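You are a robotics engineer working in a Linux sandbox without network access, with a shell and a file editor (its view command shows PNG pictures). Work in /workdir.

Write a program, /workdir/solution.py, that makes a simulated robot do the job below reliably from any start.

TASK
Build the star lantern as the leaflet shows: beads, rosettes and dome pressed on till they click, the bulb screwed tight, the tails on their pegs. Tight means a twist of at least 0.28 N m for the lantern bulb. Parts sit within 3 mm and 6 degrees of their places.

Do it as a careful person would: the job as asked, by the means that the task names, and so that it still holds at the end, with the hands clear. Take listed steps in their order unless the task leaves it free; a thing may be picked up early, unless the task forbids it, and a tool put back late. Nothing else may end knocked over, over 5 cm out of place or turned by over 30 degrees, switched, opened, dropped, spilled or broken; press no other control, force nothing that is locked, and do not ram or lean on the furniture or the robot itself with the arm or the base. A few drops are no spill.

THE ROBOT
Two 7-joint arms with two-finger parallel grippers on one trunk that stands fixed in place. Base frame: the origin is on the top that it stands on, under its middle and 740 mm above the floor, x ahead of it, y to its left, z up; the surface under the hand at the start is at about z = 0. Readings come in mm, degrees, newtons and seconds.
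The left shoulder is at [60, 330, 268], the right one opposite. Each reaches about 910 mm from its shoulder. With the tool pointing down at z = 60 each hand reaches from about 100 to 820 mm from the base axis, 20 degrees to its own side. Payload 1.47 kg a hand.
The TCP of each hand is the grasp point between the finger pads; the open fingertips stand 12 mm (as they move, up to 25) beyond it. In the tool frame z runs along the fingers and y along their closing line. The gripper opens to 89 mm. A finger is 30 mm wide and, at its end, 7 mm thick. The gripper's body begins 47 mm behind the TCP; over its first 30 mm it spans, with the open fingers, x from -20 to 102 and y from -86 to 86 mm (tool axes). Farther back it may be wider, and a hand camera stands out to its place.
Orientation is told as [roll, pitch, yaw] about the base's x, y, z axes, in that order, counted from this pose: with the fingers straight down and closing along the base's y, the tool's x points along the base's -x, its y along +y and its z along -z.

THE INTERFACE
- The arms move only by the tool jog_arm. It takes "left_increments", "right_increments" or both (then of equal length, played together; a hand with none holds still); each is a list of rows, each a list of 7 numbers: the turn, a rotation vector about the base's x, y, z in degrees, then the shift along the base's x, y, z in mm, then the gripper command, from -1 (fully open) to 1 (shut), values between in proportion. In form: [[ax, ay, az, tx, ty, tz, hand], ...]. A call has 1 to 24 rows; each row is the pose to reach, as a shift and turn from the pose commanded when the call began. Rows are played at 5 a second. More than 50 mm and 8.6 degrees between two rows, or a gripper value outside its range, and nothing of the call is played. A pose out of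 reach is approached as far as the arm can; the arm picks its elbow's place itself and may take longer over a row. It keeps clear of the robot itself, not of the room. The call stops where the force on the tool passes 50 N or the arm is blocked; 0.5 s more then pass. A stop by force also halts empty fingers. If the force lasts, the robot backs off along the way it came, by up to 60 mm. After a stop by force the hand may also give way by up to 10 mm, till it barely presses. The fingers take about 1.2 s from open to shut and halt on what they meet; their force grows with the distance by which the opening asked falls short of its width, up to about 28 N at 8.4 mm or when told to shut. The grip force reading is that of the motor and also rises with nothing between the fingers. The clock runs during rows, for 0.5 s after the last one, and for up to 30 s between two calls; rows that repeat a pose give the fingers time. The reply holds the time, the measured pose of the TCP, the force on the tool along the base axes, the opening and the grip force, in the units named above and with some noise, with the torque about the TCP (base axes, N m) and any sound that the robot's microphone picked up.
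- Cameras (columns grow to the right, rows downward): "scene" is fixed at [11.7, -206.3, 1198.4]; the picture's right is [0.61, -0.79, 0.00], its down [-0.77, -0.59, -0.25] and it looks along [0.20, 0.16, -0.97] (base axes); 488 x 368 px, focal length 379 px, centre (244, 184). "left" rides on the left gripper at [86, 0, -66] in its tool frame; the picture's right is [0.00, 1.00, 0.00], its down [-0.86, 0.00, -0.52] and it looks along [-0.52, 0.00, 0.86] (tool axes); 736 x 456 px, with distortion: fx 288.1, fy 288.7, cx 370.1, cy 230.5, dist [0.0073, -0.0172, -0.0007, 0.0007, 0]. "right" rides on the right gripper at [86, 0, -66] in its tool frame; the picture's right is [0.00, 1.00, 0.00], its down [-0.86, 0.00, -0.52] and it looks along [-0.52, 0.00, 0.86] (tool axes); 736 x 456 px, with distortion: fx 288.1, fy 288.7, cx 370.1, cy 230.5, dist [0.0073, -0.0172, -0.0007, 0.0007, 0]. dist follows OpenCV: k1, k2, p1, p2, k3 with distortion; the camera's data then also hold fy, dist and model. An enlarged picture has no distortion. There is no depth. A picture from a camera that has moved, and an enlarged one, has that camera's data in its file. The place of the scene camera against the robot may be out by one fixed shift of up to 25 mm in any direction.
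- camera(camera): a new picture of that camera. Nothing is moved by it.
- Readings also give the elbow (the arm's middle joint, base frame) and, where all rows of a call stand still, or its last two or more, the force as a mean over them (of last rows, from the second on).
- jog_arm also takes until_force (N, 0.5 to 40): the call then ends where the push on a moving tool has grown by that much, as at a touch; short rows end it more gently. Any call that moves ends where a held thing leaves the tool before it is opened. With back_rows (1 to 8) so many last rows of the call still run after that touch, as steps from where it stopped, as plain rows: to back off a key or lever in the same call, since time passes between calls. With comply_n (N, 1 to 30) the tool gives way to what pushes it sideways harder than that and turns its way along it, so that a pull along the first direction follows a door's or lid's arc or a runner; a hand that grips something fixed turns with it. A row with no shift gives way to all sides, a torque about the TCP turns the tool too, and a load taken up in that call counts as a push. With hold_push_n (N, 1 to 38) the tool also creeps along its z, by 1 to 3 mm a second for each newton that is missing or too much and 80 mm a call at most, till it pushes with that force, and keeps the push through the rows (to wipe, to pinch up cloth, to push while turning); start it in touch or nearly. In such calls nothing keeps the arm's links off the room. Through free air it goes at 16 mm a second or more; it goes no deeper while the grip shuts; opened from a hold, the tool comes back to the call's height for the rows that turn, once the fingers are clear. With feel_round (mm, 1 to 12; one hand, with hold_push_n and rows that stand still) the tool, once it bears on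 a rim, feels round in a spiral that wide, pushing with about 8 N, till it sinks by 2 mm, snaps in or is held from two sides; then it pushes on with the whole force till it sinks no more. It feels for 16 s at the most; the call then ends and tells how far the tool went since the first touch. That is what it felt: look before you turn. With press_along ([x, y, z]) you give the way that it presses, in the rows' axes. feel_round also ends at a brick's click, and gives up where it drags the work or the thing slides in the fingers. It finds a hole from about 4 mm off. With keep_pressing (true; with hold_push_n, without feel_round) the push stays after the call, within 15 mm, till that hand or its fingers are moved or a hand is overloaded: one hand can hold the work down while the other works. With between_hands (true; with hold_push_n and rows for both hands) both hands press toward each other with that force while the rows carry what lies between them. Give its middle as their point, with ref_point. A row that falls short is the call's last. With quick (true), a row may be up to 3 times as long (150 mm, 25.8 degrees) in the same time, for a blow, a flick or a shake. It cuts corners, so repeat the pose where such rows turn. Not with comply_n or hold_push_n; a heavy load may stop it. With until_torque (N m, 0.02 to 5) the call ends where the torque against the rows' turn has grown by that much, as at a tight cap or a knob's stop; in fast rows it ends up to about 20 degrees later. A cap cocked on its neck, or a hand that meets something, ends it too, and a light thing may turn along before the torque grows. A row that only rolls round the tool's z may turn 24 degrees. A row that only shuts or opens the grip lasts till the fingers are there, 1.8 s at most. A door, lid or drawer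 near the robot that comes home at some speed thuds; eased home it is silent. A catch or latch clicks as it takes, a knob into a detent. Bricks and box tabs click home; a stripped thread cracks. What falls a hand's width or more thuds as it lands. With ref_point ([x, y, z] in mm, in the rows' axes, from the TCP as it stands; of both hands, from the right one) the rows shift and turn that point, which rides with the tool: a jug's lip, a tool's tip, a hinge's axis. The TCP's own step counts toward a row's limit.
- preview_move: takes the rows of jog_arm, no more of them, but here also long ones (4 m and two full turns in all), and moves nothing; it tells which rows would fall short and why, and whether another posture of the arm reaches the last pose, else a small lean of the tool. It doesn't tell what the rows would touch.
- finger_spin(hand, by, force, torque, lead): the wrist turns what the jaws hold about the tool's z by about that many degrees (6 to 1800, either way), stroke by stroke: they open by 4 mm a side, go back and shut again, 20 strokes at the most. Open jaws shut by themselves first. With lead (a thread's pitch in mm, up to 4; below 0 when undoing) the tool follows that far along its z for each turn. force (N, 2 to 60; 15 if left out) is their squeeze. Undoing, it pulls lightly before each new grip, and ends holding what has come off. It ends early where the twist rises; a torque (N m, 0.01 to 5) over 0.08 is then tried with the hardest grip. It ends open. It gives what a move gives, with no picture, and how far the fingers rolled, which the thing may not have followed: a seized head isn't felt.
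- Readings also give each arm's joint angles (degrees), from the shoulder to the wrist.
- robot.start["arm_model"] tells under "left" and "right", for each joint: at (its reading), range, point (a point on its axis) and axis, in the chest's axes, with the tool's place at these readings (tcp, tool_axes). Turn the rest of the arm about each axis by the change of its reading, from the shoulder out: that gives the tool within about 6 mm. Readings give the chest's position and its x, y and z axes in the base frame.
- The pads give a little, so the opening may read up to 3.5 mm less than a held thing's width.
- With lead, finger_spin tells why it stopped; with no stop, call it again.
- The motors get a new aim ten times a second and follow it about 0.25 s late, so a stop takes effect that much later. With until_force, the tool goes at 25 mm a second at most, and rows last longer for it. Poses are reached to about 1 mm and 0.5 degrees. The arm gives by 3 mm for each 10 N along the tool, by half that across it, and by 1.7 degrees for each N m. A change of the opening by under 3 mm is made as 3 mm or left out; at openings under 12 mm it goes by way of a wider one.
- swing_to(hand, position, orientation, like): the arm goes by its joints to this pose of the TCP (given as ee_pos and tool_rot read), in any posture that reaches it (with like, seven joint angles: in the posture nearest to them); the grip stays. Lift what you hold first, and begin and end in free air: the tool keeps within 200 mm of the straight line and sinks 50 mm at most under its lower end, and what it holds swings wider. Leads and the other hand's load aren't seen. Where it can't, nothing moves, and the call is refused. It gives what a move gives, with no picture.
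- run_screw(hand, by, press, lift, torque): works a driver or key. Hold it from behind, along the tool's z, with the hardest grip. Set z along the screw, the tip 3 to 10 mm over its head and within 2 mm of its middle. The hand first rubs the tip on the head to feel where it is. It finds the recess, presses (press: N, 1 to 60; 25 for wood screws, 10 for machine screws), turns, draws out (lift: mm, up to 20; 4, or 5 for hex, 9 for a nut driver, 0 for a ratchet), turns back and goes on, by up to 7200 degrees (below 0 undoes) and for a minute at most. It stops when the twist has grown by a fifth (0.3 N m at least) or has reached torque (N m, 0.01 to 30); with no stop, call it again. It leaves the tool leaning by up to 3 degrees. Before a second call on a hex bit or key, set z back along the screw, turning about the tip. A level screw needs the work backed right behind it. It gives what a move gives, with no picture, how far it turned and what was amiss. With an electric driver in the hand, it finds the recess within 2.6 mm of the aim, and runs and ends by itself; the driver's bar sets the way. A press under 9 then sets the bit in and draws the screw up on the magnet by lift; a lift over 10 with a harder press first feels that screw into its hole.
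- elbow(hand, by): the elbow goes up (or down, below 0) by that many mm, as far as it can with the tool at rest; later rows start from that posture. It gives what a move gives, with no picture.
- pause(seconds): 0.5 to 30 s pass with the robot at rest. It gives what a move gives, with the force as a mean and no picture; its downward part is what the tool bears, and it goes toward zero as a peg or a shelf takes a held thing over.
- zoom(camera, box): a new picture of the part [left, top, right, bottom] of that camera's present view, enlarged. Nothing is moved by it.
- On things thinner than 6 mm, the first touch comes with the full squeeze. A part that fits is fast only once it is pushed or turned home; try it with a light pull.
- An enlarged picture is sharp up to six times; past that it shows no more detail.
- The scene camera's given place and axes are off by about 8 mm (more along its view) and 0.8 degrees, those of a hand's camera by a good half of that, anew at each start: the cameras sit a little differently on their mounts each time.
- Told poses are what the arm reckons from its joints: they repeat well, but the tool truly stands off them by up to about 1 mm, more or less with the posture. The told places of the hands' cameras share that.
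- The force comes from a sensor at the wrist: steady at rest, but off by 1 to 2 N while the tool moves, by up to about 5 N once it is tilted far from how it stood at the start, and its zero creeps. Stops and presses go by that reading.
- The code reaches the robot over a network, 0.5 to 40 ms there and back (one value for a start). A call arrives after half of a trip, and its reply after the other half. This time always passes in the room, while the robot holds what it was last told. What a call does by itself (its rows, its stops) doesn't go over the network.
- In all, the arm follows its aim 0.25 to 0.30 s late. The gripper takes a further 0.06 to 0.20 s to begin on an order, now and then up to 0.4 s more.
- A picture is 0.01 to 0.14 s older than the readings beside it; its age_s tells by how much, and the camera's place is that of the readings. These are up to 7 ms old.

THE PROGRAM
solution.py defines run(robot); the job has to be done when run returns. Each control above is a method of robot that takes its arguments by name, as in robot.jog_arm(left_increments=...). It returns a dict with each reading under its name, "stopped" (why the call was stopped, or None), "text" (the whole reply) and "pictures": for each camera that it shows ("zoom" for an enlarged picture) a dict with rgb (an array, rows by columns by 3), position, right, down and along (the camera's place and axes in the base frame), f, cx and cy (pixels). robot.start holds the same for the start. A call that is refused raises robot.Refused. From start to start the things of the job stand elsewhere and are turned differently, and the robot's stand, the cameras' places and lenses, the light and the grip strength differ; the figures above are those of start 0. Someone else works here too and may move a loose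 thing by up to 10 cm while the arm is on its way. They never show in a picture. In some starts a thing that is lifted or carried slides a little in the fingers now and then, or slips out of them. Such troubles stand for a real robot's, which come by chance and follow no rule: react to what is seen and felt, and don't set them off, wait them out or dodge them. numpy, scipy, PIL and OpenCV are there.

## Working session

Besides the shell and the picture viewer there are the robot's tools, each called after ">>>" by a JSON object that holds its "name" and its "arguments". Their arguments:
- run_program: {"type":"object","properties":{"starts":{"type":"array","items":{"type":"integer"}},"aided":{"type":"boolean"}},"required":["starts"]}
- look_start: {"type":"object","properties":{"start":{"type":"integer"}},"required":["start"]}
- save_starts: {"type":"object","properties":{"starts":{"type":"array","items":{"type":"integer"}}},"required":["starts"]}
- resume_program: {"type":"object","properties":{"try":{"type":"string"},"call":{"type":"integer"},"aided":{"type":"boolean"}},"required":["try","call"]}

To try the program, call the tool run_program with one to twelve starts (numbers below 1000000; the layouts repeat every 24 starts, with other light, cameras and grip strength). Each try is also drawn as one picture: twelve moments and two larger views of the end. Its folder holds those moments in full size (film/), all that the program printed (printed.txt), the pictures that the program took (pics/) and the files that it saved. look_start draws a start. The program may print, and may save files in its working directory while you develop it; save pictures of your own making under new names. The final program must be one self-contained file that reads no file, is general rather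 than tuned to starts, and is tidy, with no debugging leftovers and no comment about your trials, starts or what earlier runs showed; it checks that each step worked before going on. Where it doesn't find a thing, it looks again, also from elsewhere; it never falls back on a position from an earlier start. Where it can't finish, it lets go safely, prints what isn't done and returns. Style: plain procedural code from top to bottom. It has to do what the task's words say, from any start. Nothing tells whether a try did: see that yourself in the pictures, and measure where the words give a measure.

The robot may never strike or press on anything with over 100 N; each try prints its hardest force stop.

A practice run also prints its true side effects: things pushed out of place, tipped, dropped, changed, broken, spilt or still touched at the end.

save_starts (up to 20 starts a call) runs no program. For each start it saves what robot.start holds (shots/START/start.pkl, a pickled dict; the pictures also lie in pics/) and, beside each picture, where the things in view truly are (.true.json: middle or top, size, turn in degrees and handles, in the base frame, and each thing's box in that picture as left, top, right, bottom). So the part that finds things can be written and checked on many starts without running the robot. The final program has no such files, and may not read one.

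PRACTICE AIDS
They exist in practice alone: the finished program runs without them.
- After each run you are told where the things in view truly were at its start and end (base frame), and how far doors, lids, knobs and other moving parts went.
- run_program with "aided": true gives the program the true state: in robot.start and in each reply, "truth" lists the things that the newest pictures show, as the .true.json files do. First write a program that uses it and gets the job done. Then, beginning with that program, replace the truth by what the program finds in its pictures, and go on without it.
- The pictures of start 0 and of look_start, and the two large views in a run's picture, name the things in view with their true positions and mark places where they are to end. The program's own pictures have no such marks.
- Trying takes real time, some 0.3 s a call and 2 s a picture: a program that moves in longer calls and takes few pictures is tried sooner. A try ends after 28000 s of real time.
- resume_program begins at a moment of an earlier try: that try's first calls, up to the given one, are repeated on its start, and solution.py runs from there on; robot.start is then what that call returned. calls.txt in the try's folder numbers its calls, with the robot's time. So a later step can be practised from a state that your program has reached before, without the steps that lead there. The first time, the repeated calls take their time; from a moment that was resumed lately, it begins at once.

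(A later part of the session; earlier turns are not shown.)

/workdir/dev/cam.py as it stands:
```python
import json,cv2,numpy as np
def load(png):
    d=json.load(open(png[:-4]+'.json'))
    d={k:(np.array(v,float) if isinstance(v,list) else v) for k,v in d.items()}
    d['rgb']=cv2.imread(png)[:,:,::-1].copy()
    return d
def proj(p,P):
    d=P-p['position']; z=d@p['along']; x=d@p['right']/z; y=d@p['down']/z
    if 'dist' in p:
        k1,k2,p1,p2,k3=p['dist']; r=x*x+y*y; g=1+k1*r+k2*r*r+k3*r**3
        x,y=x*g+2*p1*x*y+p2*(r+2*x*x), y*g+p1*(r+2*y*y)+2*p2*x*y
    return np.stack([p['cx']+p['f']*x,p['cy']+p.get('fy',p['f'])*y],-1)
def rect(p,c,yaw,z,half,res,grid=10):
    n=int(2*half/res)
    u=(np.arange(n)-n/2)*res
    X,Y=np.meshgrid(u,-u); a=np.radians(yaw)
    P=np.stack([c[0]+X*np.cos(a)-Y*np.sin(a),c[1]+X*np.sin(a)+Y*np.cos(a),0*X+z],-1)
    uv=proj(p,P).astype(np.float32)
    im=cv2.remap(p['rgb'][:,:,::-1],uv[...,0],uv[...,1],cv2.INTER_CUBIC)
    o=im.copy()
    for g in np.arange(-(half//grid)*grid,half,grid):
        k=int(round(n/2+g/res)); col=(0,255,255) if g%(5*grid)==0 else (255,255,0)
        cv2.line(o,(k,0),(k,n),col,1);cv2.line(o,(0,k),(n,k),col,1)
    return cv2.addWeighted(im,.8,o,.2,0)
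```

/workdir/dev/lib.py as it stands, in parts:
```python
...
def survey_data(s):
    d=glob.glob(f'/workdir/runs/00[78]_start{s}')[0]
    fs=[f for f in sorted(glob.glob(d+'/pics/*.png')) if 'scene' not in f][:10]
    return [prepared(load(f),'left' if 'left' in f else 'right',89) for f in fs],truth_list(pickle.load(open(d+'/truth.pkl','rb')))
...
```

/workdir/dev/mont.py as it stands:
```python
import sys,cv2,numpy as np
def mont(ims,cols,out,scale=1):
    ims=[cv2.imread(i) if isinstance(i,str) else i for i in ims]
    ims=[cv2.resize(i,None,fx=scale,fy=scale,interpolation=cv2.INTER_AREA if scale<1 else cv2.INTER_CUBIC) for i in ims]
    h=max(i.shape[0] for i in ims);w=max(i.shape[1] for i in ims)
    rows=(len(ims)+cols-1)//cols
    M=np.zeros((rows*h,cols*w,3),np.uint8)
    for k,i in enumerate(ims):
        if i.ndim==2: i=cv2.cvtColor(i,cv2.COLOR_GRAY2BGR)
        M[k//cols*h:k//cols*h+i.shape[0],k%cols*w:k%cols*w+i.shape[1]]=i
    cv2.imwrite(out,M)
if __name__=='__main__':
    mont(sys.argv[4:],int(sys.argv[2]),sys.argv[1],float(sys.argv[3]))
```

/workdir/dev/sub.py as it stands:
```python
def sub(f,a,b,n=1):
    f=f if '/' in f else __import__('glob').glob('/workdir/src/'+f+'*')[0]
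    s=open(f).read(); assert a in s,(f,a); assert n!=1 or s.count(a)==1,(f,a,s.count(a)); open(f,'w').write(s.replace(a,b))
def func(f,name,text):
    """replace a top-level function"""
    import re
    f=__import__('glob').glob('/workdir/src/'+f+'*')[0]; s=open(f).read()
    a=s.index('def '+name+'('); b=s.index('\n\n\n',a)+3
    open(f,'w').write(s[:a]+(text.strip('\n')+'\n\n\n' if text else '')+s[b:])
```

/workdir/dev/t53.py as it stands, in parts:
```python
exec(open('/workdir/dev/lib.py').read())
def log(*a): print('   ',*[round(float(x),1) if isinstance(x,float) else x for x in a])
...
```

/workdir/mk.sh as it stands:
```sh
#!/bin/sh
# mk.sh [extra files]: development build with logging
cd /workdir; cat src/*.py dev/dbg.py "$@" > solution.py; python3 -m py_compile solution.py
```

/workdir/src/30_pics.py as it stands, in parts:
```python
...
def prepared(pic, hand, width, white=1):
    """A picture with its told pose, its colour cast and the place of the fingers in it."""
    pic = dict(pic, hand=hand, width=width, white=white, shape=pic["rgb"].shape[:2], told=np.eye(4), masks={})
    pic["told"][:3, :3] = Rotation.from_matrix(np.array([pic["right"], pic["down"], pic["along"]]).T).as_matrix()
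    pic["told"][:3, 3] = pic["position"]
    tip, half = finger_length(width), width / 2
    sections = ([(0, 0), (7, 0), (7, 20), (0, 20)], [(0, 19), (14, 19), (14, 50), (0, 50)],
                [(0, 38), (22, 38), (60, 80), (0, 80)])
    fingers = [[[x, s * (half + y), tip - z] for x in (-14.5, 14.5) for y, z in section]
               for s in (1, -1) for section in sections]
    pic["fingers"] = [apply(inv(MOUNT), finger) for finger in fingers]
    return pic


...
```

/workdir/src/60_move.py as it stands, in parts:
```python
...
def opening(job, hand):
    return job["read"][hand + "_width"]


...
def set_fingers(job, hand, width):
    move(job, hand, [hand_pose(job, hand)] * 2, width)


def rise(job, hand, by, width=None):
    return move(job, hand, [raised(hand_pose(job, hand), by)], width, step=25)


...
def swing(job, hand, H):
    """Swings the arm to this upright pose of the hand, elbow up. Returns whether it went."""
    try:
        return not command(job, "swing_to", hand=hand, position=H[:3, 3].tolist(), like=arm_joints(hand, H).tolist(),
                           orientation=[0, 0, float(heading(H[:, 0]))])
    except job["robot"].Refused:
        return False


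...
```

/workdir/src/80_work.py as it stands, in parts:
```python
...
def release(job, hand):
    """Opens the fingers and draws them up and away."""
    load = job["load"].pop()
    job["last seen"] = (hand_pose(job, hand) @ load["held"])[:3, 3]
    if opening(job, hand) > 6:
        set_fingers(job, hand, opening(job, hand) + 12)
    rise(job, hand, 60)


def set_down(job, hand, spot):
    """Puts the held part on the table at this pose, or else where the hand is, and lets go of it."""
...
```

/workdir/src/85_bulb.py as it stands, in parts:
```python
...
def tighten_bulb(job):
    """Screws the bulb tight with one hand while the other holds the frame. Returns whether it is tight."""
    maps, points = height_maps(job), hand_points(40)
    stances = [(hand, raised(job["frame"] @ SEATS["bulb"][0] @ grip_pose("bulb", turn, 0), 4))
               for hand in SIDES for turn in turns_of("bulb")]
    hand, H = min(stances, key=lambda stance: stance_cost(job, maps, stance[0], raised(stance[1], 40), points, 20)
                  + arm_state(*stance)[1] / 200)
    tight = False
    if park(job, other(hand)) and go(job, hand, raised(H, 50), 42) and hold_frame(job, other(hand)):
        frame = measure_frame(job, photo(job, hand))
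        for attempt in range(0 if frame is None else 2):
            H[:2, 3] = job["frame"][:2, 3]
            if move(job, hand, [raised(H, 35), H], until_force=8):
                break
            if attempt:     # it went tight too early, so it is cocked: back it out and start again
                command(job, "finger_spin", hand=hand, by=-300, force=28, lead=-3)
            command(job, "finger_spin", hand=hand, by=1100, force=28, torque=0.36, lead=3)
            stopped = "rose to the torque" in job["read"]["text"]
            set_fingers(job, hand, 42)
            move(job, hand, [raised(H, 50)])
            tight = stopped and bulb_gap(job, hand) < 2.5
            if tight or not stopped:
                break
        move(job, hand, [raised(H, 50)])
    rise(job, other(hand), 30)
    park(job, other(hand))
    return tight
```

>>> {"name": "run_program", "arguments": {"starts": [125,126,127,128,129,130,131,140]}}

```text
start 125: the program ran to its end; ended at 971 s after 465 calls; force stops 0; side effects: none; picture: runs/040_start125/film.png
truly, at the start (base frame, mm): lantern frame middle [269.0, 244.0, 21.0], turned 93.0 degrees; red star point middle [312.0, 489.0, 10.0], turned 169.0 degrees; red star point middle [116.0, 584.0, 10.0], turned 161.0 degrees; red star point middle [181.0, 473.0, 10.0], turned -83.0 degrees; red star point middle [112.0, 719.0, 10.0], turned 20.0 degrees; red star point middle [475.0, 445.0, 10.0], turned -179.0 degrees; blue collar middle [513.0, 593.0, 9.0], turned -50.0 degrees; pink lantern tail middle [307.0, 628.0, 7.0], turned 66.0 degrees; pink lantern tail middle [404.0, 759.0, 7.0], turned -71.0 degrees; yellow bead middle [236.0, 60.0, 9.0], turned -131.0 degrees; green rosette middle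 [162.0, -13.0, 9.0], turned -117.0 degrees; yellow bead middle [524.0, 5.0, 9.0], turned 83.0 degrees; green rosette middle [461.0, -130.0, 9.0], turned 59.0 degrees; yellow bead middle [487.0, 186.0, 9.0], turned 79.0 degrees; green rosette middle [298.0, -152.0, 9.0], turned -113.0 degrees; yellow bead middle [480.0, -181.0, 9.0], turned -179.0 degrees
truly, at the end (base frame, mm): lantern frame middle [283.0, 247.0, 21.0], turned 94.0 degrees; red star point middle [261.0, 171.0, 16.0], turned -104.0 degrees; red star point middle [341.0, 297.0, 16.0], turned 40.0 degrees; red star point middle [251.0, 319.0, 16.0], turned 112.0 degrees; red star point middle [346.0, 205.0, 16.0], turned -32.0 degrees; red star point middle [202.0, 241.0, 16.0], turned -176.0 degrees; blue collar middle [280.0, 247.0, 23.0], turned -105.0 degrees; pink lantern tail middle [440.0, 338.0, 11.0], turned 4.0 degrees; pink lantern tail middle [451.0, 178.0, 11.0], turned 3.0 degrees; yellow bead middle [359.0, 313.0, 23.0], turned 2.0 degrees; green rosette middle [206.0, 184.0, 15.0], turned -62.0 degrees; yellow bead middle [367.0, 192.0, 23.0], turned 69.0 degrees; green rosette middle [316.0, 157.0, 15.0], turned 81.0 degrees; yellow bead middle [242.0, 342.0, 23.0], turned -179.0 degrees; green rosette middle [304.0, 341.0, 15.0], turned -97.0 degrees; yellow bead middle [177.0, 240.0, 23.0], turned -84.0 degrees
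The lantern is built.

start 126: the program ran to its end; ended at 1239 s after 608 calls; force stops 0; side effects: none; picture: runs/040_start126/film.png
truly, at the start (base frame, mm): lantern frame middle [359.0, -125.0, 21.0], turned -90.0 degrees; red star point middle [266.0, 150.0, 10.0], turned -176.0 degrees; red star point middle [148.0, 163.0, 10.0], turned -78.0 degrees; red star point middle [175.0, 301.0, 10.0], turned 28.0 degrees; red star point middle [249.0, 442.0, 10.0], turned 26.0 degrees; red star point middle [428.0, 92.0, 10.0], turned 29.0 degrees; blue collar middle [413.0, 242.0, 9.0], turned -90.0 degrees; pink lantern tail middle [551.0, 312.0, 7.0], turned -112.0 degrees; pink lantern tail middle [302.0, 284.0, 7.0], turned -69.0 degrees; yellow bead middle [505.0, -338.0, 9.0], turned -15.0 degrees; yellow bead middle [672.0, -354.0, 9.0], turned 109.0 degrees; green rosette middle [608.0, -315.0, 9.0], turned -132.0 degrees; yellow bead middle [144.0, -203.0, 9.0], turned -115.0 degrees; green rosette middle [344.0, -302.0, 9.0], turned -107.0 degrees; yellow bead middle [476.0, -294.0, 9.0], turned -148.0 degrees; green rosette middle [295.0, -464.0, 9.0], turned 79.0 degrees
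truly, at the end (base frame, mm): lantern frame middle [360.0, -127.0, 21.0], turned -91.0 degrees; red star point middle [300.0, -81.0, 16.0], turned 143.0 degrees; red star point middle [299.0, -173.0, 16.0], turned -145.0 degrees; red star point middle [387.0, -53.0, 16.0], turned 71.0 degrees; red star point middle [386.0, -203.0, 16.0], turned -73.0 degrees; red star point middle [441.0, -128.0, 16.0], turned -1.0 degrees; blue collar middle [363.0, -128.0, 23.0], turned -136.0 degrees; pink lantern tail middle [197.0, -45.0, 11.0], turned 179.0 degrees; pink lantern tail middle [196.0, -205.0, 11.0], turned 179.0 degrees; yellow bead middle [280.0, -66.0, 23.0], turned -21.0 degrees; green rosette middle [334.0, -35.0, 15.0], turned -79.0 degrees; yellow bead middle [279.0, -187.0, 23.0], turned 143.0 degrees; green rosette middle [266.0, -126.0, 15.0], turned 18.0 degrees; yellow bead middle [466.0, -128.0, 23.0], turned 4.0 degrees; green rosette middle [332.0, -219.0, 15.0], turned -96.0 degrees; yellow bead middle [394.0, -225.0, 23.0], turned 153.0 degrees
The lantern is built.

start 127: the program ran to its end; ended at 946 s after 458 calls; force stops 0; side effects: none; picture: runs/040_start127/film.png
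truly, at the start (base frame, mm): lantern frame middle [359.0, -125.0, 21.0], turned -90.0 degrees; red star point middle [226.0, 97.0, 10.0], turned -17.0 degrees; red star point middle [200.0, 265.0, 10.0], turned 29.0 degrees; red star point middle [308.0, 418.0, 10.0], turned 148.0 degrees; red star point middle [585.0, 251.0, 10.0], turned -119.0 degrees; red star point middle [363.0, 122.0, 10.0], turned -87.0 degrees; blue collar middle [413.0, 266.0, 9.0], turned -87.0 degrees; pink lantern tail middle [158.0, 432.0, 7.0], turned 165.0 degrees; pink lantern tail middle [466.0, 423.0, 7.0], turned -10.0 degrees; yellow bead middle [560.0, -325.0, 9.0], turned -134.0 degrees; green rosette middle [625.0, -364.0, 9.0], turned 73.0 degrees; yellow bead middle [340.0, -525.0, 9.0], turned 82.0 degrees; green rosette middle [326.0, -467.0, 9.0], turned 41.0 degrees; yellow bead middle [276.0, -383.0, 9.0], turned 166.0 degrees; green rosette middle [162.0, -26.0, 9.0], turned -87.0 degrees; yellow bead middle [218.0, -326.0, 9.0], turned 25.0 degrees
truly, at the end (base frame, mm): lantern frame middle [356.0, -126.0, 21.0], turned -93.0 degrees; red star point middle [380.0, -203.0, 16.0], turned -76.0 degrees; red star point middle [438.0, -131.0, 16.0], turned -3.0 degrees; red star point middle [389.0, -54.0, 16.0], turned 69.0 degrees; red star point middle [298.0, -76.0, 16.0], turned 141.0 degrees; red star point middle [294.0, -168.0, 16.0], turned -147.0 degrees; blue collar middle [360.0, -127.0, 23.0], turned -136.0 degrees; pink lantern tail middle [189.0, -197.0, 11.0], turned 177.0 degrees; pink lantern tail middle [198.0, -37.0, 11.0], turned 177.0 degrees; yellow bead middle [386.0, -226.0, 23.0], turned -109.0 degrees; green rosette middle [441.0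, -74.0, 15.0], turned 136.0 degrees; yellow bead middle [462.0, -132.0, 23.0], turned 153.0 degrees; green rosette middle [435.0, -188.0, 15.0], turned 92.0 degrees; yellow bead middle [273.0, -182.0, 23.0], turned -147.0 degrees; green rosette middle [324.0, -217.0, 15.0], turned -154.0 degrees; yellow bead middle [280.0, -61.0, 23.0], turned 165.0 degrees
The lantern is built.

start 128: the program ran to its end; ended at 870 s after 426 calls; force stops 0; side effects: none; picture: runs/040_start128/film.png
truly, at the start (base frame, mm): lantern frame middle [382.0, 381.0, 21.0], turned -88.0 degrees; red star point middle [110.0, 908.0, 10.0], turned 15.0 degrees; red star point middle [199.0, 734.0, 10.0], turned -75.0 degrees; red star point middle [104.0, 556.0, 10.0], turned 171.0 degrees; red star point middle [632.0, 849.0, 10.0], turned 28.0 degrees; red star point middle [440.0, 644.0, 10.0], turned 92.0 degrees; blue collar middle [388.0, 787.0, 9.0], turned 34.0 degrees; pink lantern tail middle [524.0, 775.0, 7.0], turned -91.0 degrees; pink lantern tail middle [286.0, 935.0, 7.0], turned -140.0 degrees; yellow bead middle [574.0, 171.0, 9.0], turned 37.0 degrees; green rosette middle [221.0, 129.0, 9.0], turned -112.0 degrees; yellow bead middle [401.0, 123.0, 9.0], turned 148.0 degrees; green rosette middle [341.0, 25.0, 9.0], turned -54.0 degrees; yellow bead middle [238.0, -25.0, 9.0], turned 117.0 degrees; green rosette middle [301.0, 142.0, 9.0], turned 77.0 degrees; yellow bead middle [562.0, 38.0, 9.0], turned -65.0 degrees
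truly, at the end (base frame, mm): lantern frame middle [381.0, 381.0, 21.0], turned -88.0 degrees; red star point middle [406.0, 457.0, 16.0], turned 74.0 degrees; red star point middle [322.0, 334.0, 16.0], turned -142.0 degrees; red star point middle [319.0, 426.0, 16.0], turned 146.0 degrees; red star point middle [411.0, 308.0, 16.0], turned -71.0 degrees; red star point middle [462.0, 383.0, 16.0], turned 1.0 degrees; blue collar middle [384.0, 381.0, 23.0], turned -24.0 degrees; pink lantern tail middle [216.0, 457.0, 11.0], turned -179.0 degrees; pink lantern tail middle [220.0, 297.0, 11.0], turned -179.0 degrees; yellow bead middle [299.0, 439.0, 23.0], turned 108.0 degrees; green rosette middle [357.0, 288.0, 15.0], turned -57.0 degrees; yellow bead middle [419.0, 284.0, 23.0], turned 93.0 degrees; green rosette middle [352.0, 472.0, 15.0], turned 43.0 degrees; yellow bead middle [303.0, 318.0, 23.0], turned -143.0 degrees; green rosette middle [287.0, 378.0, 15.0], turned -130.0 degrees; yellow bead middle [487.0, 384.0, 23.0], turned -34.0 degrees
The lantern is built.

start 129: the program ran to its end; ended at 894 s after 429 calls; force stops 0; side effects: none; picture: runs/040_start129/film.png
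truly, at the start (base frame, mm): lantern frame middle [283.0, -220.0, 21.0], turned -180.0 degrees; red star point middle [140.0, 139.0, 10.0], turned 161.0 degrees; red star point middle [184.0, 278.0, 10.0], turned 74.0 degrees; red star point middle [305.0, 352.0, 10.0], turned -153.0 degrees; red star point middle [421.0, 31.0, 10.0], turned 110.0 degrees; blue collar middle [313.0, 226.0, 9.0], turned 73.0 degrees; pink lantern tail middle [539.0, 200.0, 7.0], turned -57.0 degrees; pink lantern tail middle [528.0, 341.0, 7.0], turned 24.0 degrees; yellow bead middle [486.0, -386.0, 9.0], turned 57.0 degrees; green rosette middle [172.0, -602.0, 9.0], turned 160.0 degrees; yellow bead middle [476.0, -436.0, 9.0], turned 12.0 degrees; green rosette middle [463.0, -521.0, 9.0], turned -49.0 degrees; yellow bead middle [636.0, -417.0, 9.0], turned 69.0 degrees; green rosette middle [162.0, -400.0, 9.0], turned -166.0 degrees; yellow bead middle [359.0, -525.0, 9.0], turned 22.0 degrees; green rosette middle [298.0, -523.0, 9.0], turned 107.0 degrees
truly, at the end (base frame, mm): lantern frame middle [283.0, -224.0, 21.0], turned 179.0 degrees; red star point middle [282.0, -305.0, 16.0], turned -91.0 degrees; red star point middle [238.0, -163.0, 16.0], turned 125.0 degrees; red star point middle [208.0, -250.0, 16.0], turned -163.0 degrees; red star point middle [357.0, -253.0, 16.0], turned -20.0 degrees; red star point middle [330.0, -165.0, 16.0], turned 53.0 degrees; blue collar middle [284.0, -227.0, 23.0], turned 41.0 degrees; pink lantern tail middle [366.0, -63.0, 11.0], turned 89.0 degrees; pink lantern tail middle [207.0, -59.0, 11.0], turned 89.0 degrees; yellow bead middle [380.0, -261.0, 23.0], turned -20.0 degrees; green rosette middle [376.0,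 -199.0, 15.0], turned -47.0 degrees; yellow bead middle [224.0, -143.0, 23.0], turned 153.0 degrees; green rosette middle [338.0, -307.0, 15.0], turned -15.0 degrees; yellow bead middle [184.0, -257.0, 23.0], turned 174.0 degrees; green rosette middle [224.0, -305.0, 15.0], turned -128.0 degrees; yellow bead middle [345.0, -145.0, 23.0], turned 105.0 degrees
The lantern is built.

start 130: the program ran to its end; ended at 886 s after 421 calls; force stops 0; side effects: none; picture: runs/040_start130/film.png
truly, at the start (base frame, mm): lantern frame middle [359.0, -125.0, 21.0], turned -90.0 degrees; red star point middle [295.0, 81.0, 10.0], turned 84.0 degrees; red star point middle [427.0, 269.0, 10.0], turned 27.0 degrees; red star point middle [417.0, 127.0, 10.0], turned -12.0 degrees; blue collar middle [638.0, 254.0, 9.0], turned -118.0 degrees; pink lantern tail middle [399.0, 494.0, 7.0], turned 6.0 degrees; pink lantern tail middle [536.0, 378.0, 7.0], turned -87.0 degrees; yellow bead middle [460.0, 56.0, 9.0], turned -124.0 degrees; green rosette middle [335.0, -441.0, 9.0], turned -13.0 degrees; green rosette middle [197.0, -506.0, 9.0], turned 65.0 degrees; yellow bead middle [498.0, -465.0, 9.0], turned -131.0 degrees; green rosette middle [263.0, -370.0, 9.0], turned -138.0 degrees; yellow bead middle [335.0, -308.0, 9.0], turned -28.0 degrees; green rosette middle [346.0, -521.0, 9.0], turned -167.0 degrees; yellow bead middle [423.0, -461.0, 9.0], turned -170.0 degrees; green rosette middle [176.0, -344.0, 9.0], turned 85.0 degrees
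truly, at the end (base frame, mm): lantern frame middle [357.0, -128.0, 21.0], turned -93.0 degrees; red star point middle [439.0, -131.0, 16.0], turned -3.0 degrees; red star point middle [299.0, -79.0, 16.0], turned 141.0 degrees; red star point middle [294.0, -171.0, 16.0], turned -147.0 degrees; red star point middle [388.0, -54.0, 16.0], turned 69.0 degrees; red star point middle [380.0, -204.0, 16.0], turned -75.0 degrees; blue collar middle [360.0, -128.0, 23.0], turned -165.0 degrees; pink lantern tail middle [190.0, -200.0, 11.0], turned 177.0 degrees; pink lantern tail middle [198.0, -40.0, 11.0], turned 177.0 degrees; green rosette middle [335.0, -34.0, 15.0], turned 47.0 degrees; yellow bead middle [387.0, -227.0, 23.0], turned -78.0 degrees; green rosette middle [435.0, -189.0, 15.0], turned 130.0 degrees; yellow bead middle [280.0, -63.0, 23.0], turned 101.0 degrees; green rosette middle [441.0, -75.0, 15.0], turned -91.0 degrees; yellow bead middle [274.0, -184.0, 23.0], turned 2.0 degrees; green rosette middle [263.0, -123.0, 15.0], turned -35.0 degrees
The lantern is built.

start 131: the program ran to its end; ended at 901 s after 425 calls; force stops 0; side effects: none; picture: runs/040_start131/film.png
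truly, at the start (base frame, mm): lantern frame middle [358.0, -124.0, 21.0], turned -92.0 degrees; red star point middle [543.0, 272.0, 10.0], turned -62.0 degrees; red star point middle [283.0, 149.0, 10.0], turned 169.0 degrees; red star point middle [263.0, 298.0, 10.0], turned -60.0 degrees; red star point middle [250.0, 478.0, 10.0], turned -46.0 degrees; red star point middle [406.0, 146.0, 10.0], turned -163.0 degrees; blue collar middle [112.0, 48.0, 9.0], turned -85.0 degrees; pink lantern tail middle [504.0, 398.0, 7.0], turned -4.0 degrees; pink lantern tail middle [499.0, 511.0, 7.0], turned -169.0 degrees; yellow bead middle [344.0, -457.0, 9.0], turned -7.0 degrees; green rosette middle [381.0, -386.0, 9.0], turned -140.0 degrees; yellow bead middle [249.0, -309.0, 9.0], turned -144.0 degrees; green rosette middle [534.0, -449.0, 9.0], turned -60.0 degrees; yellow bead middle [306.0, -425.0, 9.0], turned -95.0 degrees; green rosette middle [483.0, -313.0, 9.0], turned 69.0 degrees; yellow bead middle [384.0, -439.0, 9.0], turned 108.0 degrees
truly, at the end (base frame, mm): lantern frame middle [359.0, -126.0, 21.0], turned -92.0 degrees; red star point middle [390.0, -53.0, 16.0], turned 70.0 degrees; red star point middle [300.0, -77.0, 16.0], turned 142.0 degrees; red star point middle [440.0, -129.0, 16.0], turned -2.0 degrees; red star point middle [383.0, -202.0, 16.0], turned -74.0 degrees; red star point middle [296.0, -170.0, 16.0], turned -146.0 degrees; blue collar middle [362.0, -127.0, 23.0], turned -132.0 degrees; pink lantern tail middle [193.0, -200.0, 11.0], turned 178.0 degrees; pink lantern tail middle [199.0, -40.0, 11.0], turned 178.0 degrees; yellow bead middle [390.0, -225.0, 23.0], turned -97.0 degrees; green rosette middle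 [438.0, -186.0, 15.0], turned -103.0 degrees; yellow bead middle [465.0, -130.0, 23.0], turned 67.0 degrees; green rosette middle [329.0, -217.0, 15.0], turned -65.0 degrees; yellow bead middle [398.0, -29.0, 23.0], turned 1.0 degrees; green rosette middle [336.0, -33.0, 15.0], turned 128.0 degrees; yellow bead middle [281.0, -62.0, 23.0], turned 84.0 degrees
The lantern is built.

start 140: the program ran to its end; ended at 832 s after 403 calls; force stops 0; side effects: none; picture: runs/040_start140/film.png
truly, at the start (base frame, mm): lantern frame middle [374.0, -234.0, 21.0], turned -87.0 degrees; red star point middle [286.0, -12.0, 10.0], turned 25.0 degrees; red star point middle [148.0, 157.0, 10.0], turned 33.0 degrees; red star point middle [233.0, 306.0, 10.0], turned 158.0 degrees; red star point middle [356.0, 383.0, 10.0], turned -6.0 degrees; red star point middle [471.0, 1.0, 10.0], turned -173.0 degrees; blue collar middle [393.0, 160.0, 9.0], turned -99.0 degrees; pink lantern tail middle [550.0, 228.0, 7.0], turned 90.0 degrees; pink lantern tail middle [389.0, 281.0, 7.0], turned 154.0 degrees; yellow bead middle [463.0, -428.0, 9.0], turned 49.0 degrees; green rosette middle [218.0, -490.0, 9.0], turned 8.0 degrees; yellow bead middle [182.0, -415.0, 9.0], turned -29.0 degrees; green rosette middle [294.0, -488.0, 9.0], turned -117.0 degrees; yellow bead middle [243.0, -585.0, 9.0], turned 71.0 degrees; green rosette middle [131.0, -195.0, 9.0], turned 118.0 degrees; yellow bead middle [126.0, -533.0, 9.0], turned -30.0 degrees
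truly, at the end (base frame, mm): lantern frame middle [373.0, -237.0, 21.0], turned -89.0 degrees; red star point middle [454.0, -234.0, 16.0], turned 1.0 degrees; red star point middle [402.0, -312.0, 16.0], turned -71.0 degrees; red star point middle [312.0, -193.0, 16.0], turned 145.0 degrees; red star point middle [399.0, -162.0, 16.0], turned 73.0 degrees; red star point middle [314.0, -285.0, 16.0], turned -143.0 degrees; blue collar middle [377.0, -237.0, 23.0], turned -143.0 degrees; pink lantern tail middle [212.0, -321.0, 11.0], turned -179.0 degrees; pink lantern tail middle [208.0, -161.0, 11.0], turned -179.0 degrees; yellow bead middle [292.0, -178.0, 23.0], turned 34.0 degrees; green rosette middle [454.0, -178.0, 15.0], turned 31.0 degrees; yellow bead middle [294.0, -299.0, 23.0], turned 38.0 degrees; green rosette middle [456.0, -292.0, 15.0], turned -61.0 degrees; yellow bead middle [406.0, -138.0, 23.0], turned -152.0 degrees; green rosette middle [279.0, -239.0, 15.0], turned 135.0 degrees; yellow bead middle [410.0, -334.0, 23.0], turned -27.0 degrees
The lantern is built.
```

```bash
cd /workdir && cp solution.py dev/final_040.py && cat > dev/ends.py <<'EOF'
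"""montage of the program's last look at the lantern in each run"""
exec(open('/workdir/dev/lib.py').read())
tiles=[]
for run in sys.argv[2:]:
    fs=sorted(glob.glob(run+'/pics/*.png'),key=lambda f:int(f.split('/')[-1].split('_')[0]))
    best=None
    for f in fs[-3:]:
        im=cv2.imread(f); hsv=cv2.cvtColor(im,cv2.COLOR_BGR2HSV)
        pink=((hsv[...,0]>145)&(hsv[...,0]<172)&(hsv[...,1]>90)&(hsv[...,2]>60)); green=((hsv[...,0]>45)&(hsv[...,0]<85)&(hsv[...,1]>150)&(hsv[...,2]>40))
        blue=((hsv[...,0]>100)&(hsv[...,0]<125)&(hsv[...,1]>120)&(hsv[...,2]>50))
        if blue.sum()<50: continue
        c=np.median(np.argwhere(blue),0).astype(int)
        sc=pink.sum()+green.sum()
        if best is None or sc>best[0]: best=(sc,im,c)
    _,im,c=best; im=np.pad(im,((300,300),(300,300),(0,0)))[c[0]+300-190:c[0]+300+190,c[1]+300-230:c[1]+300+230].copy()
    im=np.uint8(255*(im/255)**.8); cv2.putText(im,run.split('start')[1],(5,22),0,.7,(255,255,255),2); tiles.append(im)
while len(tiles)%4: tiles.append(0*tiles[0])
cv2.imwrite(sys.argv[1],np.vstack([np.hstack(tiles[i:i+4]) for i in range(0,len(tiles),4)]))
EOF
python3 dev/ends.py pics/ends040.png runs/040_*
```

```text
(no output)
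```

View /workdir/pics/ends040.png

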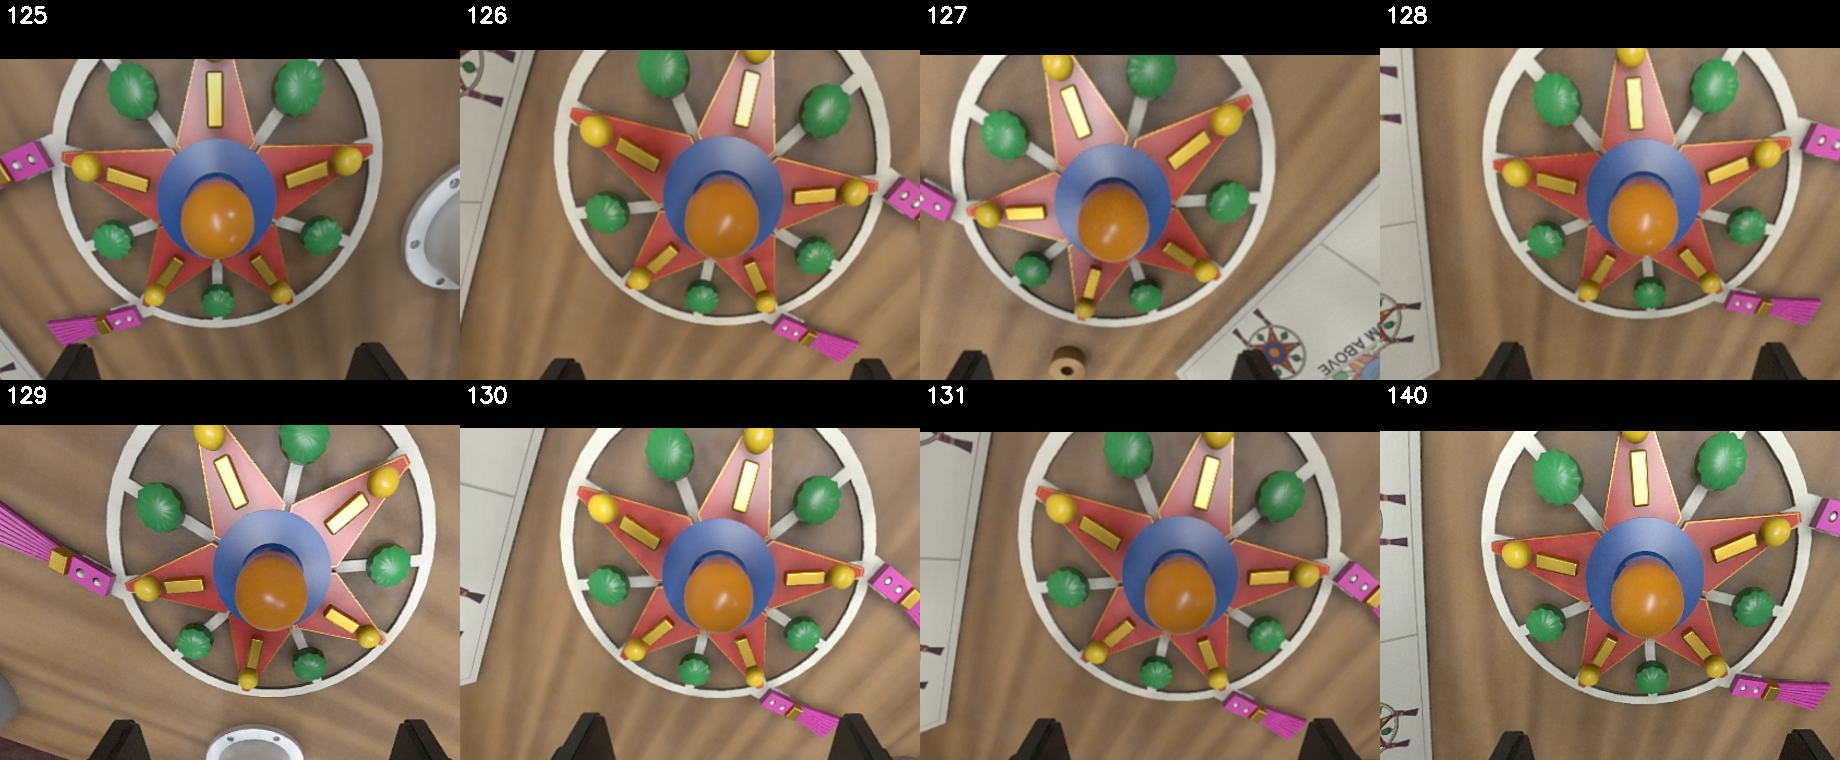

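View /workdir/runs/040_start126/film.png

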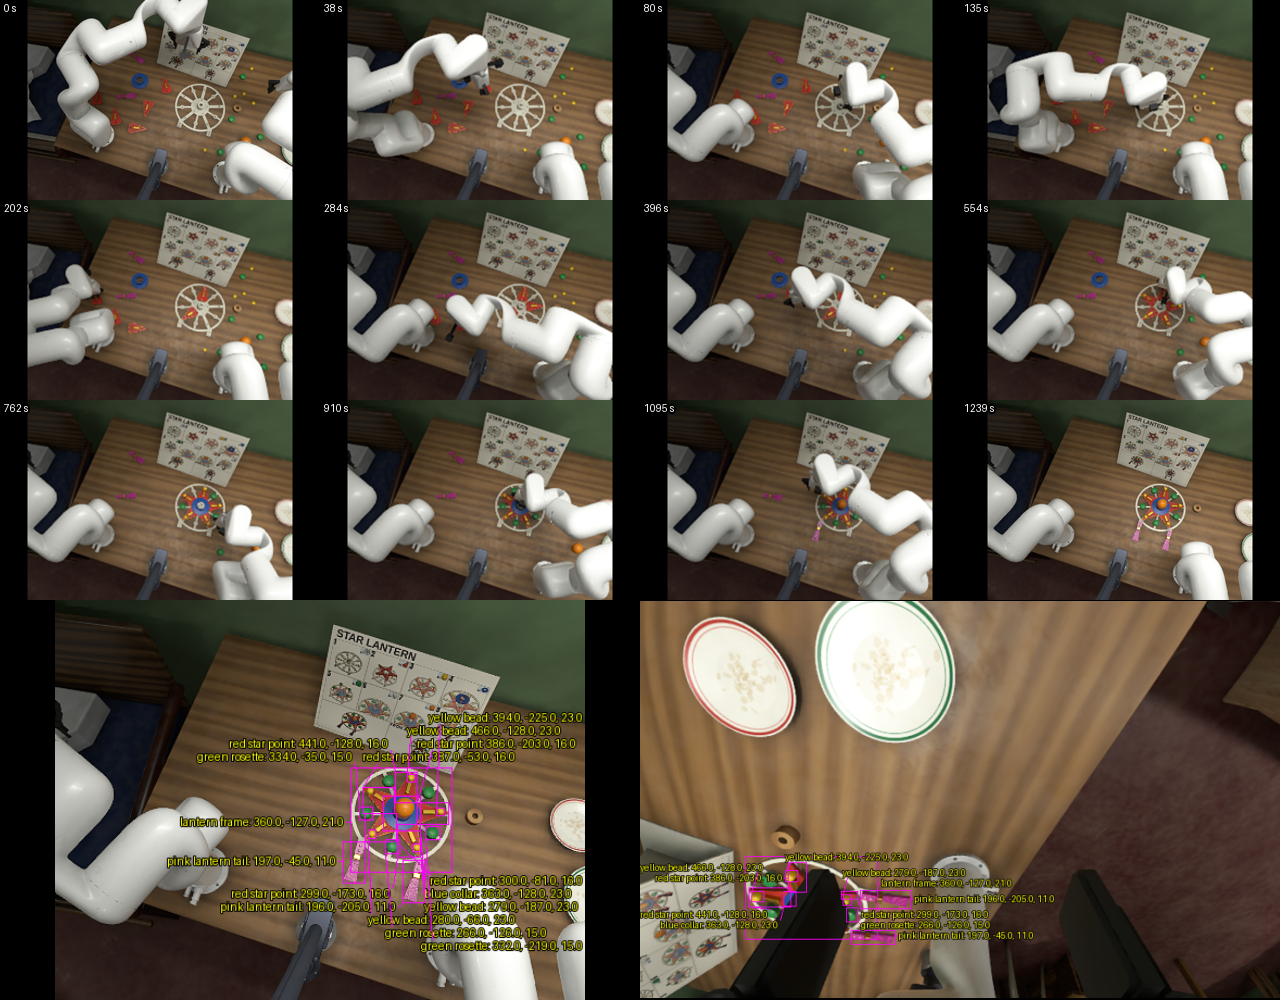

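```bash
cd /workdir && cat > dev/episodes.py <<'EOF'
"""search episodes in runs of the final build: the two pictures before each and the last close-up of it"""
exec(open('/workdir/dev/lib.py').read())
rows=[]
for run in sys.argv[2:]:
    calls=[l.split() for l in open(run+'/calls.txt') if l[0].isdigit()]
    s=''.join({'camera':'C','zoom':'Z','jog_arm':'j','swing_to':'s','finger_spin':'F'}.get(c[3],'?') for c in calls)
    fs=sorted((f for f in glob.glob(run+'/pics/*.png') if '/000_' not in f),key=lambda f:int(f.split('/')[-1].split('_')[0]))
    idx=[i for i,c in enumerate(s) if c in 'CZ']; assert len(idx)==len(fs),(len(idx),len(fs))
    height=[json.load(open(f[:-3]+'json')) for f in fs]
    height=[h.get('position') or h.get('position_mm') for h in height]
    high=[s[i]=='C' and h[2]>225 for i,h in zip(idx,height)]
    first=high.index(False); eps=[]
    k=first
    while k<len(fs):
        if high[k]:
            e=k
            while e<len(fs) and high[e]: e+=1
            z=e
            while z+1<len(fs) and s[idx[z]]=='C' and s[idx[z+1]]=='Z': z+=2
            if e<len(fs): eps.append((k,e,z))
            k=z
        k+=1
    print(run,[(idx[k]+1,calls[idx[k]][1],e-k,(z-e)//2,s[idx[k-1]:idx[k]]) for k,e,z in eps],'spins',s.count('F'))
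    for k,e,z in eps:
        t=[cv2.resize(cv2.imread(fs[i]),(368,228),interpolation=cv2.INTER_AREA) for i in (k-1,z-1)]
        t=np.uint8(255*(np.hstack(t)/255)**.8); cv2.putText(t,run.split('start')[1]+' @%d'%(idx[k]+1),(5,20),0,.6,(255,255,255),2); rows.append(t)
while len(rows)%2: rows.append(0*rows[0])
cv2.imwrite(sys.argv[1],np.vstack([np.hstack(rows[i:i+2]) for i in range(0,len(rows),2)]))
EOF
head -3 runs/040_start126/calls.txt; cat runs/040_start126/pics/$(ls runs/040_start126/pics | grep json | tail -1) | head -c 400; echo; python3 dev/episodes.py pics/ep040.png runs/040_*
```

```text
1 1.0 s jog_arm
2 2.4 s jog_arm
3 6.1 s swing_to
{"position": [327.4, -67.9, 260.5], "right": [0.8663, 0.4996, 0.0002], "down": [0.4281, -0.7424, 0.5155], "along": [0.2577, -0.4464, -0.857], "f": 288.1, "cx": 370.1, "cy": 230.5, "fy": 288.7, "dist": [0.0073, -0.0172, -0.0007, 0.0007, 0], "model": "radial", "age_s": 0.029}
runs/040_start125 [(102, '211.7', 4, 3, 'Cjs'), (381, '769.9', 1, 0, 'Cjssj')] spins 2
runs/040_start126 [(120, '250.7', 4, 3, 'Cjjjjjjjss'), (166, '330.4', 1, 0, 'Cjss'), (312, '596.2', 4, 3, 'Cjjjjjjjss'), (470, '916.5', 1, 0, 'Cj'), (533, '1098.7', 4, 3, 'Cjjjjjjjj'), (568, '1159.3', 4, 3, 'Zjjjjjss')] spins 2
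runs/040_start127 [(72, '157.7', 4, 3, 'Cjjjjjjj'), (369, '738.9', 1, 0, 'Cj')] spins 2
runs/040_start128 [(52, '87.3', 3, 0, 'Cjssj'), (343, '678.6', 1, 0, 'Cjsj')] spins 2
runs/040_start129 [(358, '711.6', 1, 0, 'Cjsj')] spins 2
runs/040_start130 [(347, '697.7', 1, 0, 'Cjsj')] spins 2
runs/040_start131 [(350, '710.9', 1, 0, 'Cj')] spins 2
runs/040_start140 [(331, '648.4', 1, 0, 'Cjsj')] spins 2
```

```bash
cd /workdir && sed -i 's/if e<len(fs): eps.append/if e<len(fs) and e-k>1 and idx[k]>56: eps.append/' dev/episodes.py && python3 dev/episodes.py pics/ep040.png runs/040_*
```

```text
runs/040_start125 [(102, '211.7', 4, 3, 'Cjs')] spins 2
runs/040_start126 [(120, '250.7', 4, 3, 'Cjjjjjjjss'), (312, '596.2', 4, 3, 'Cjjjjjjjss'), (533, '1098.7', 4, 3, 'Cjjjjjjjj'), (568, '1159.3', 4, 3, 'Zjjjjjss')] spins 2
runs/040_start127 [(72, '157.7', 4, 3, 'Cjjjjjjj')] spins 2
runs/040_start128 [] spins 2
runs/040_start129 [] spins 2
runs/040_start130 [] spins 2
runs/040_start131 [] spins 2
runs/040_start140 [] spins 2
```

View /workdir/pics/ep040.png

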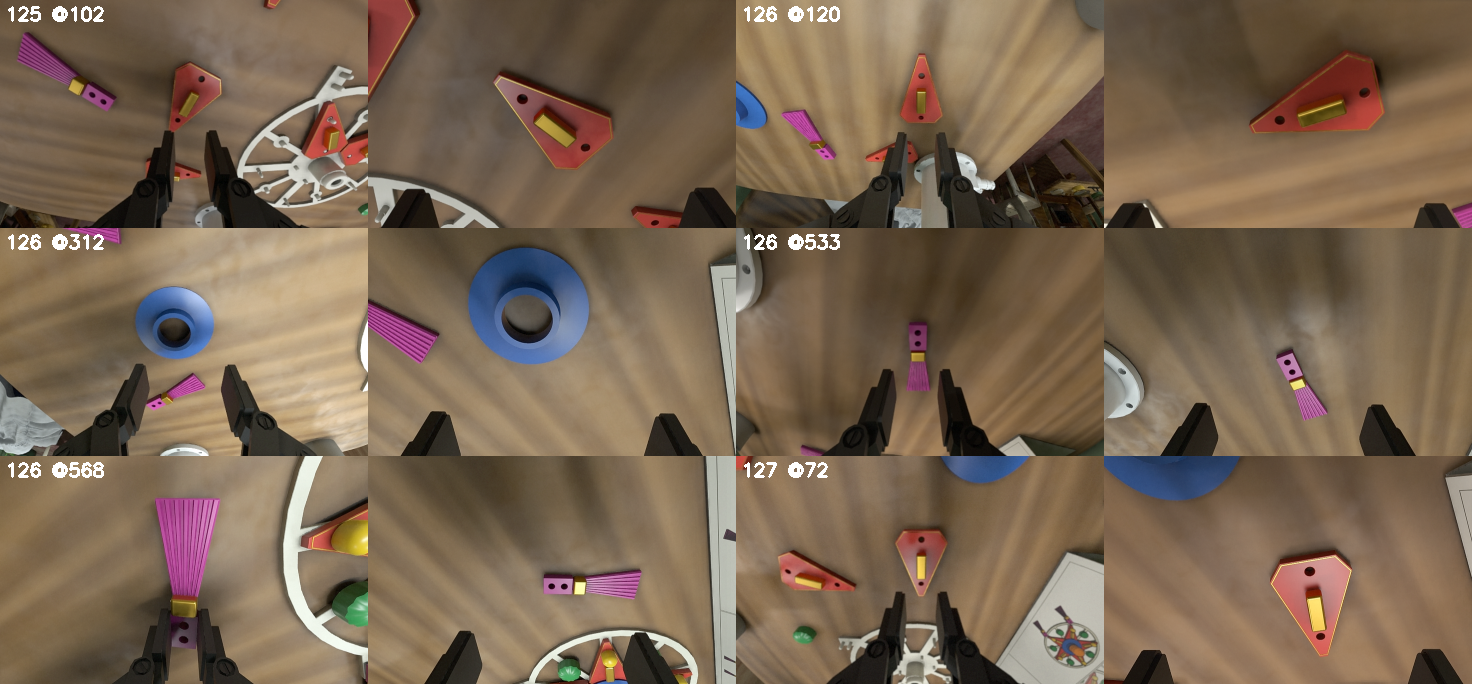

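```bash
cd /workdir && python3 - <<'EOF'
exec(open('dev/sub.py').read())
sub('80','''        set_fingers(job, hand, opening(job, hand) + 12)
    rise(job, hand, 60)
''','''        set_fingers(job, hand, opening(job, hand) + 12)
    else:
        print(f"A {load['kind']} has slipped out of the fingers.")
    rise(job, hand, 60)
''')
EOF
./mk.sh
```

```text
(no output)
```

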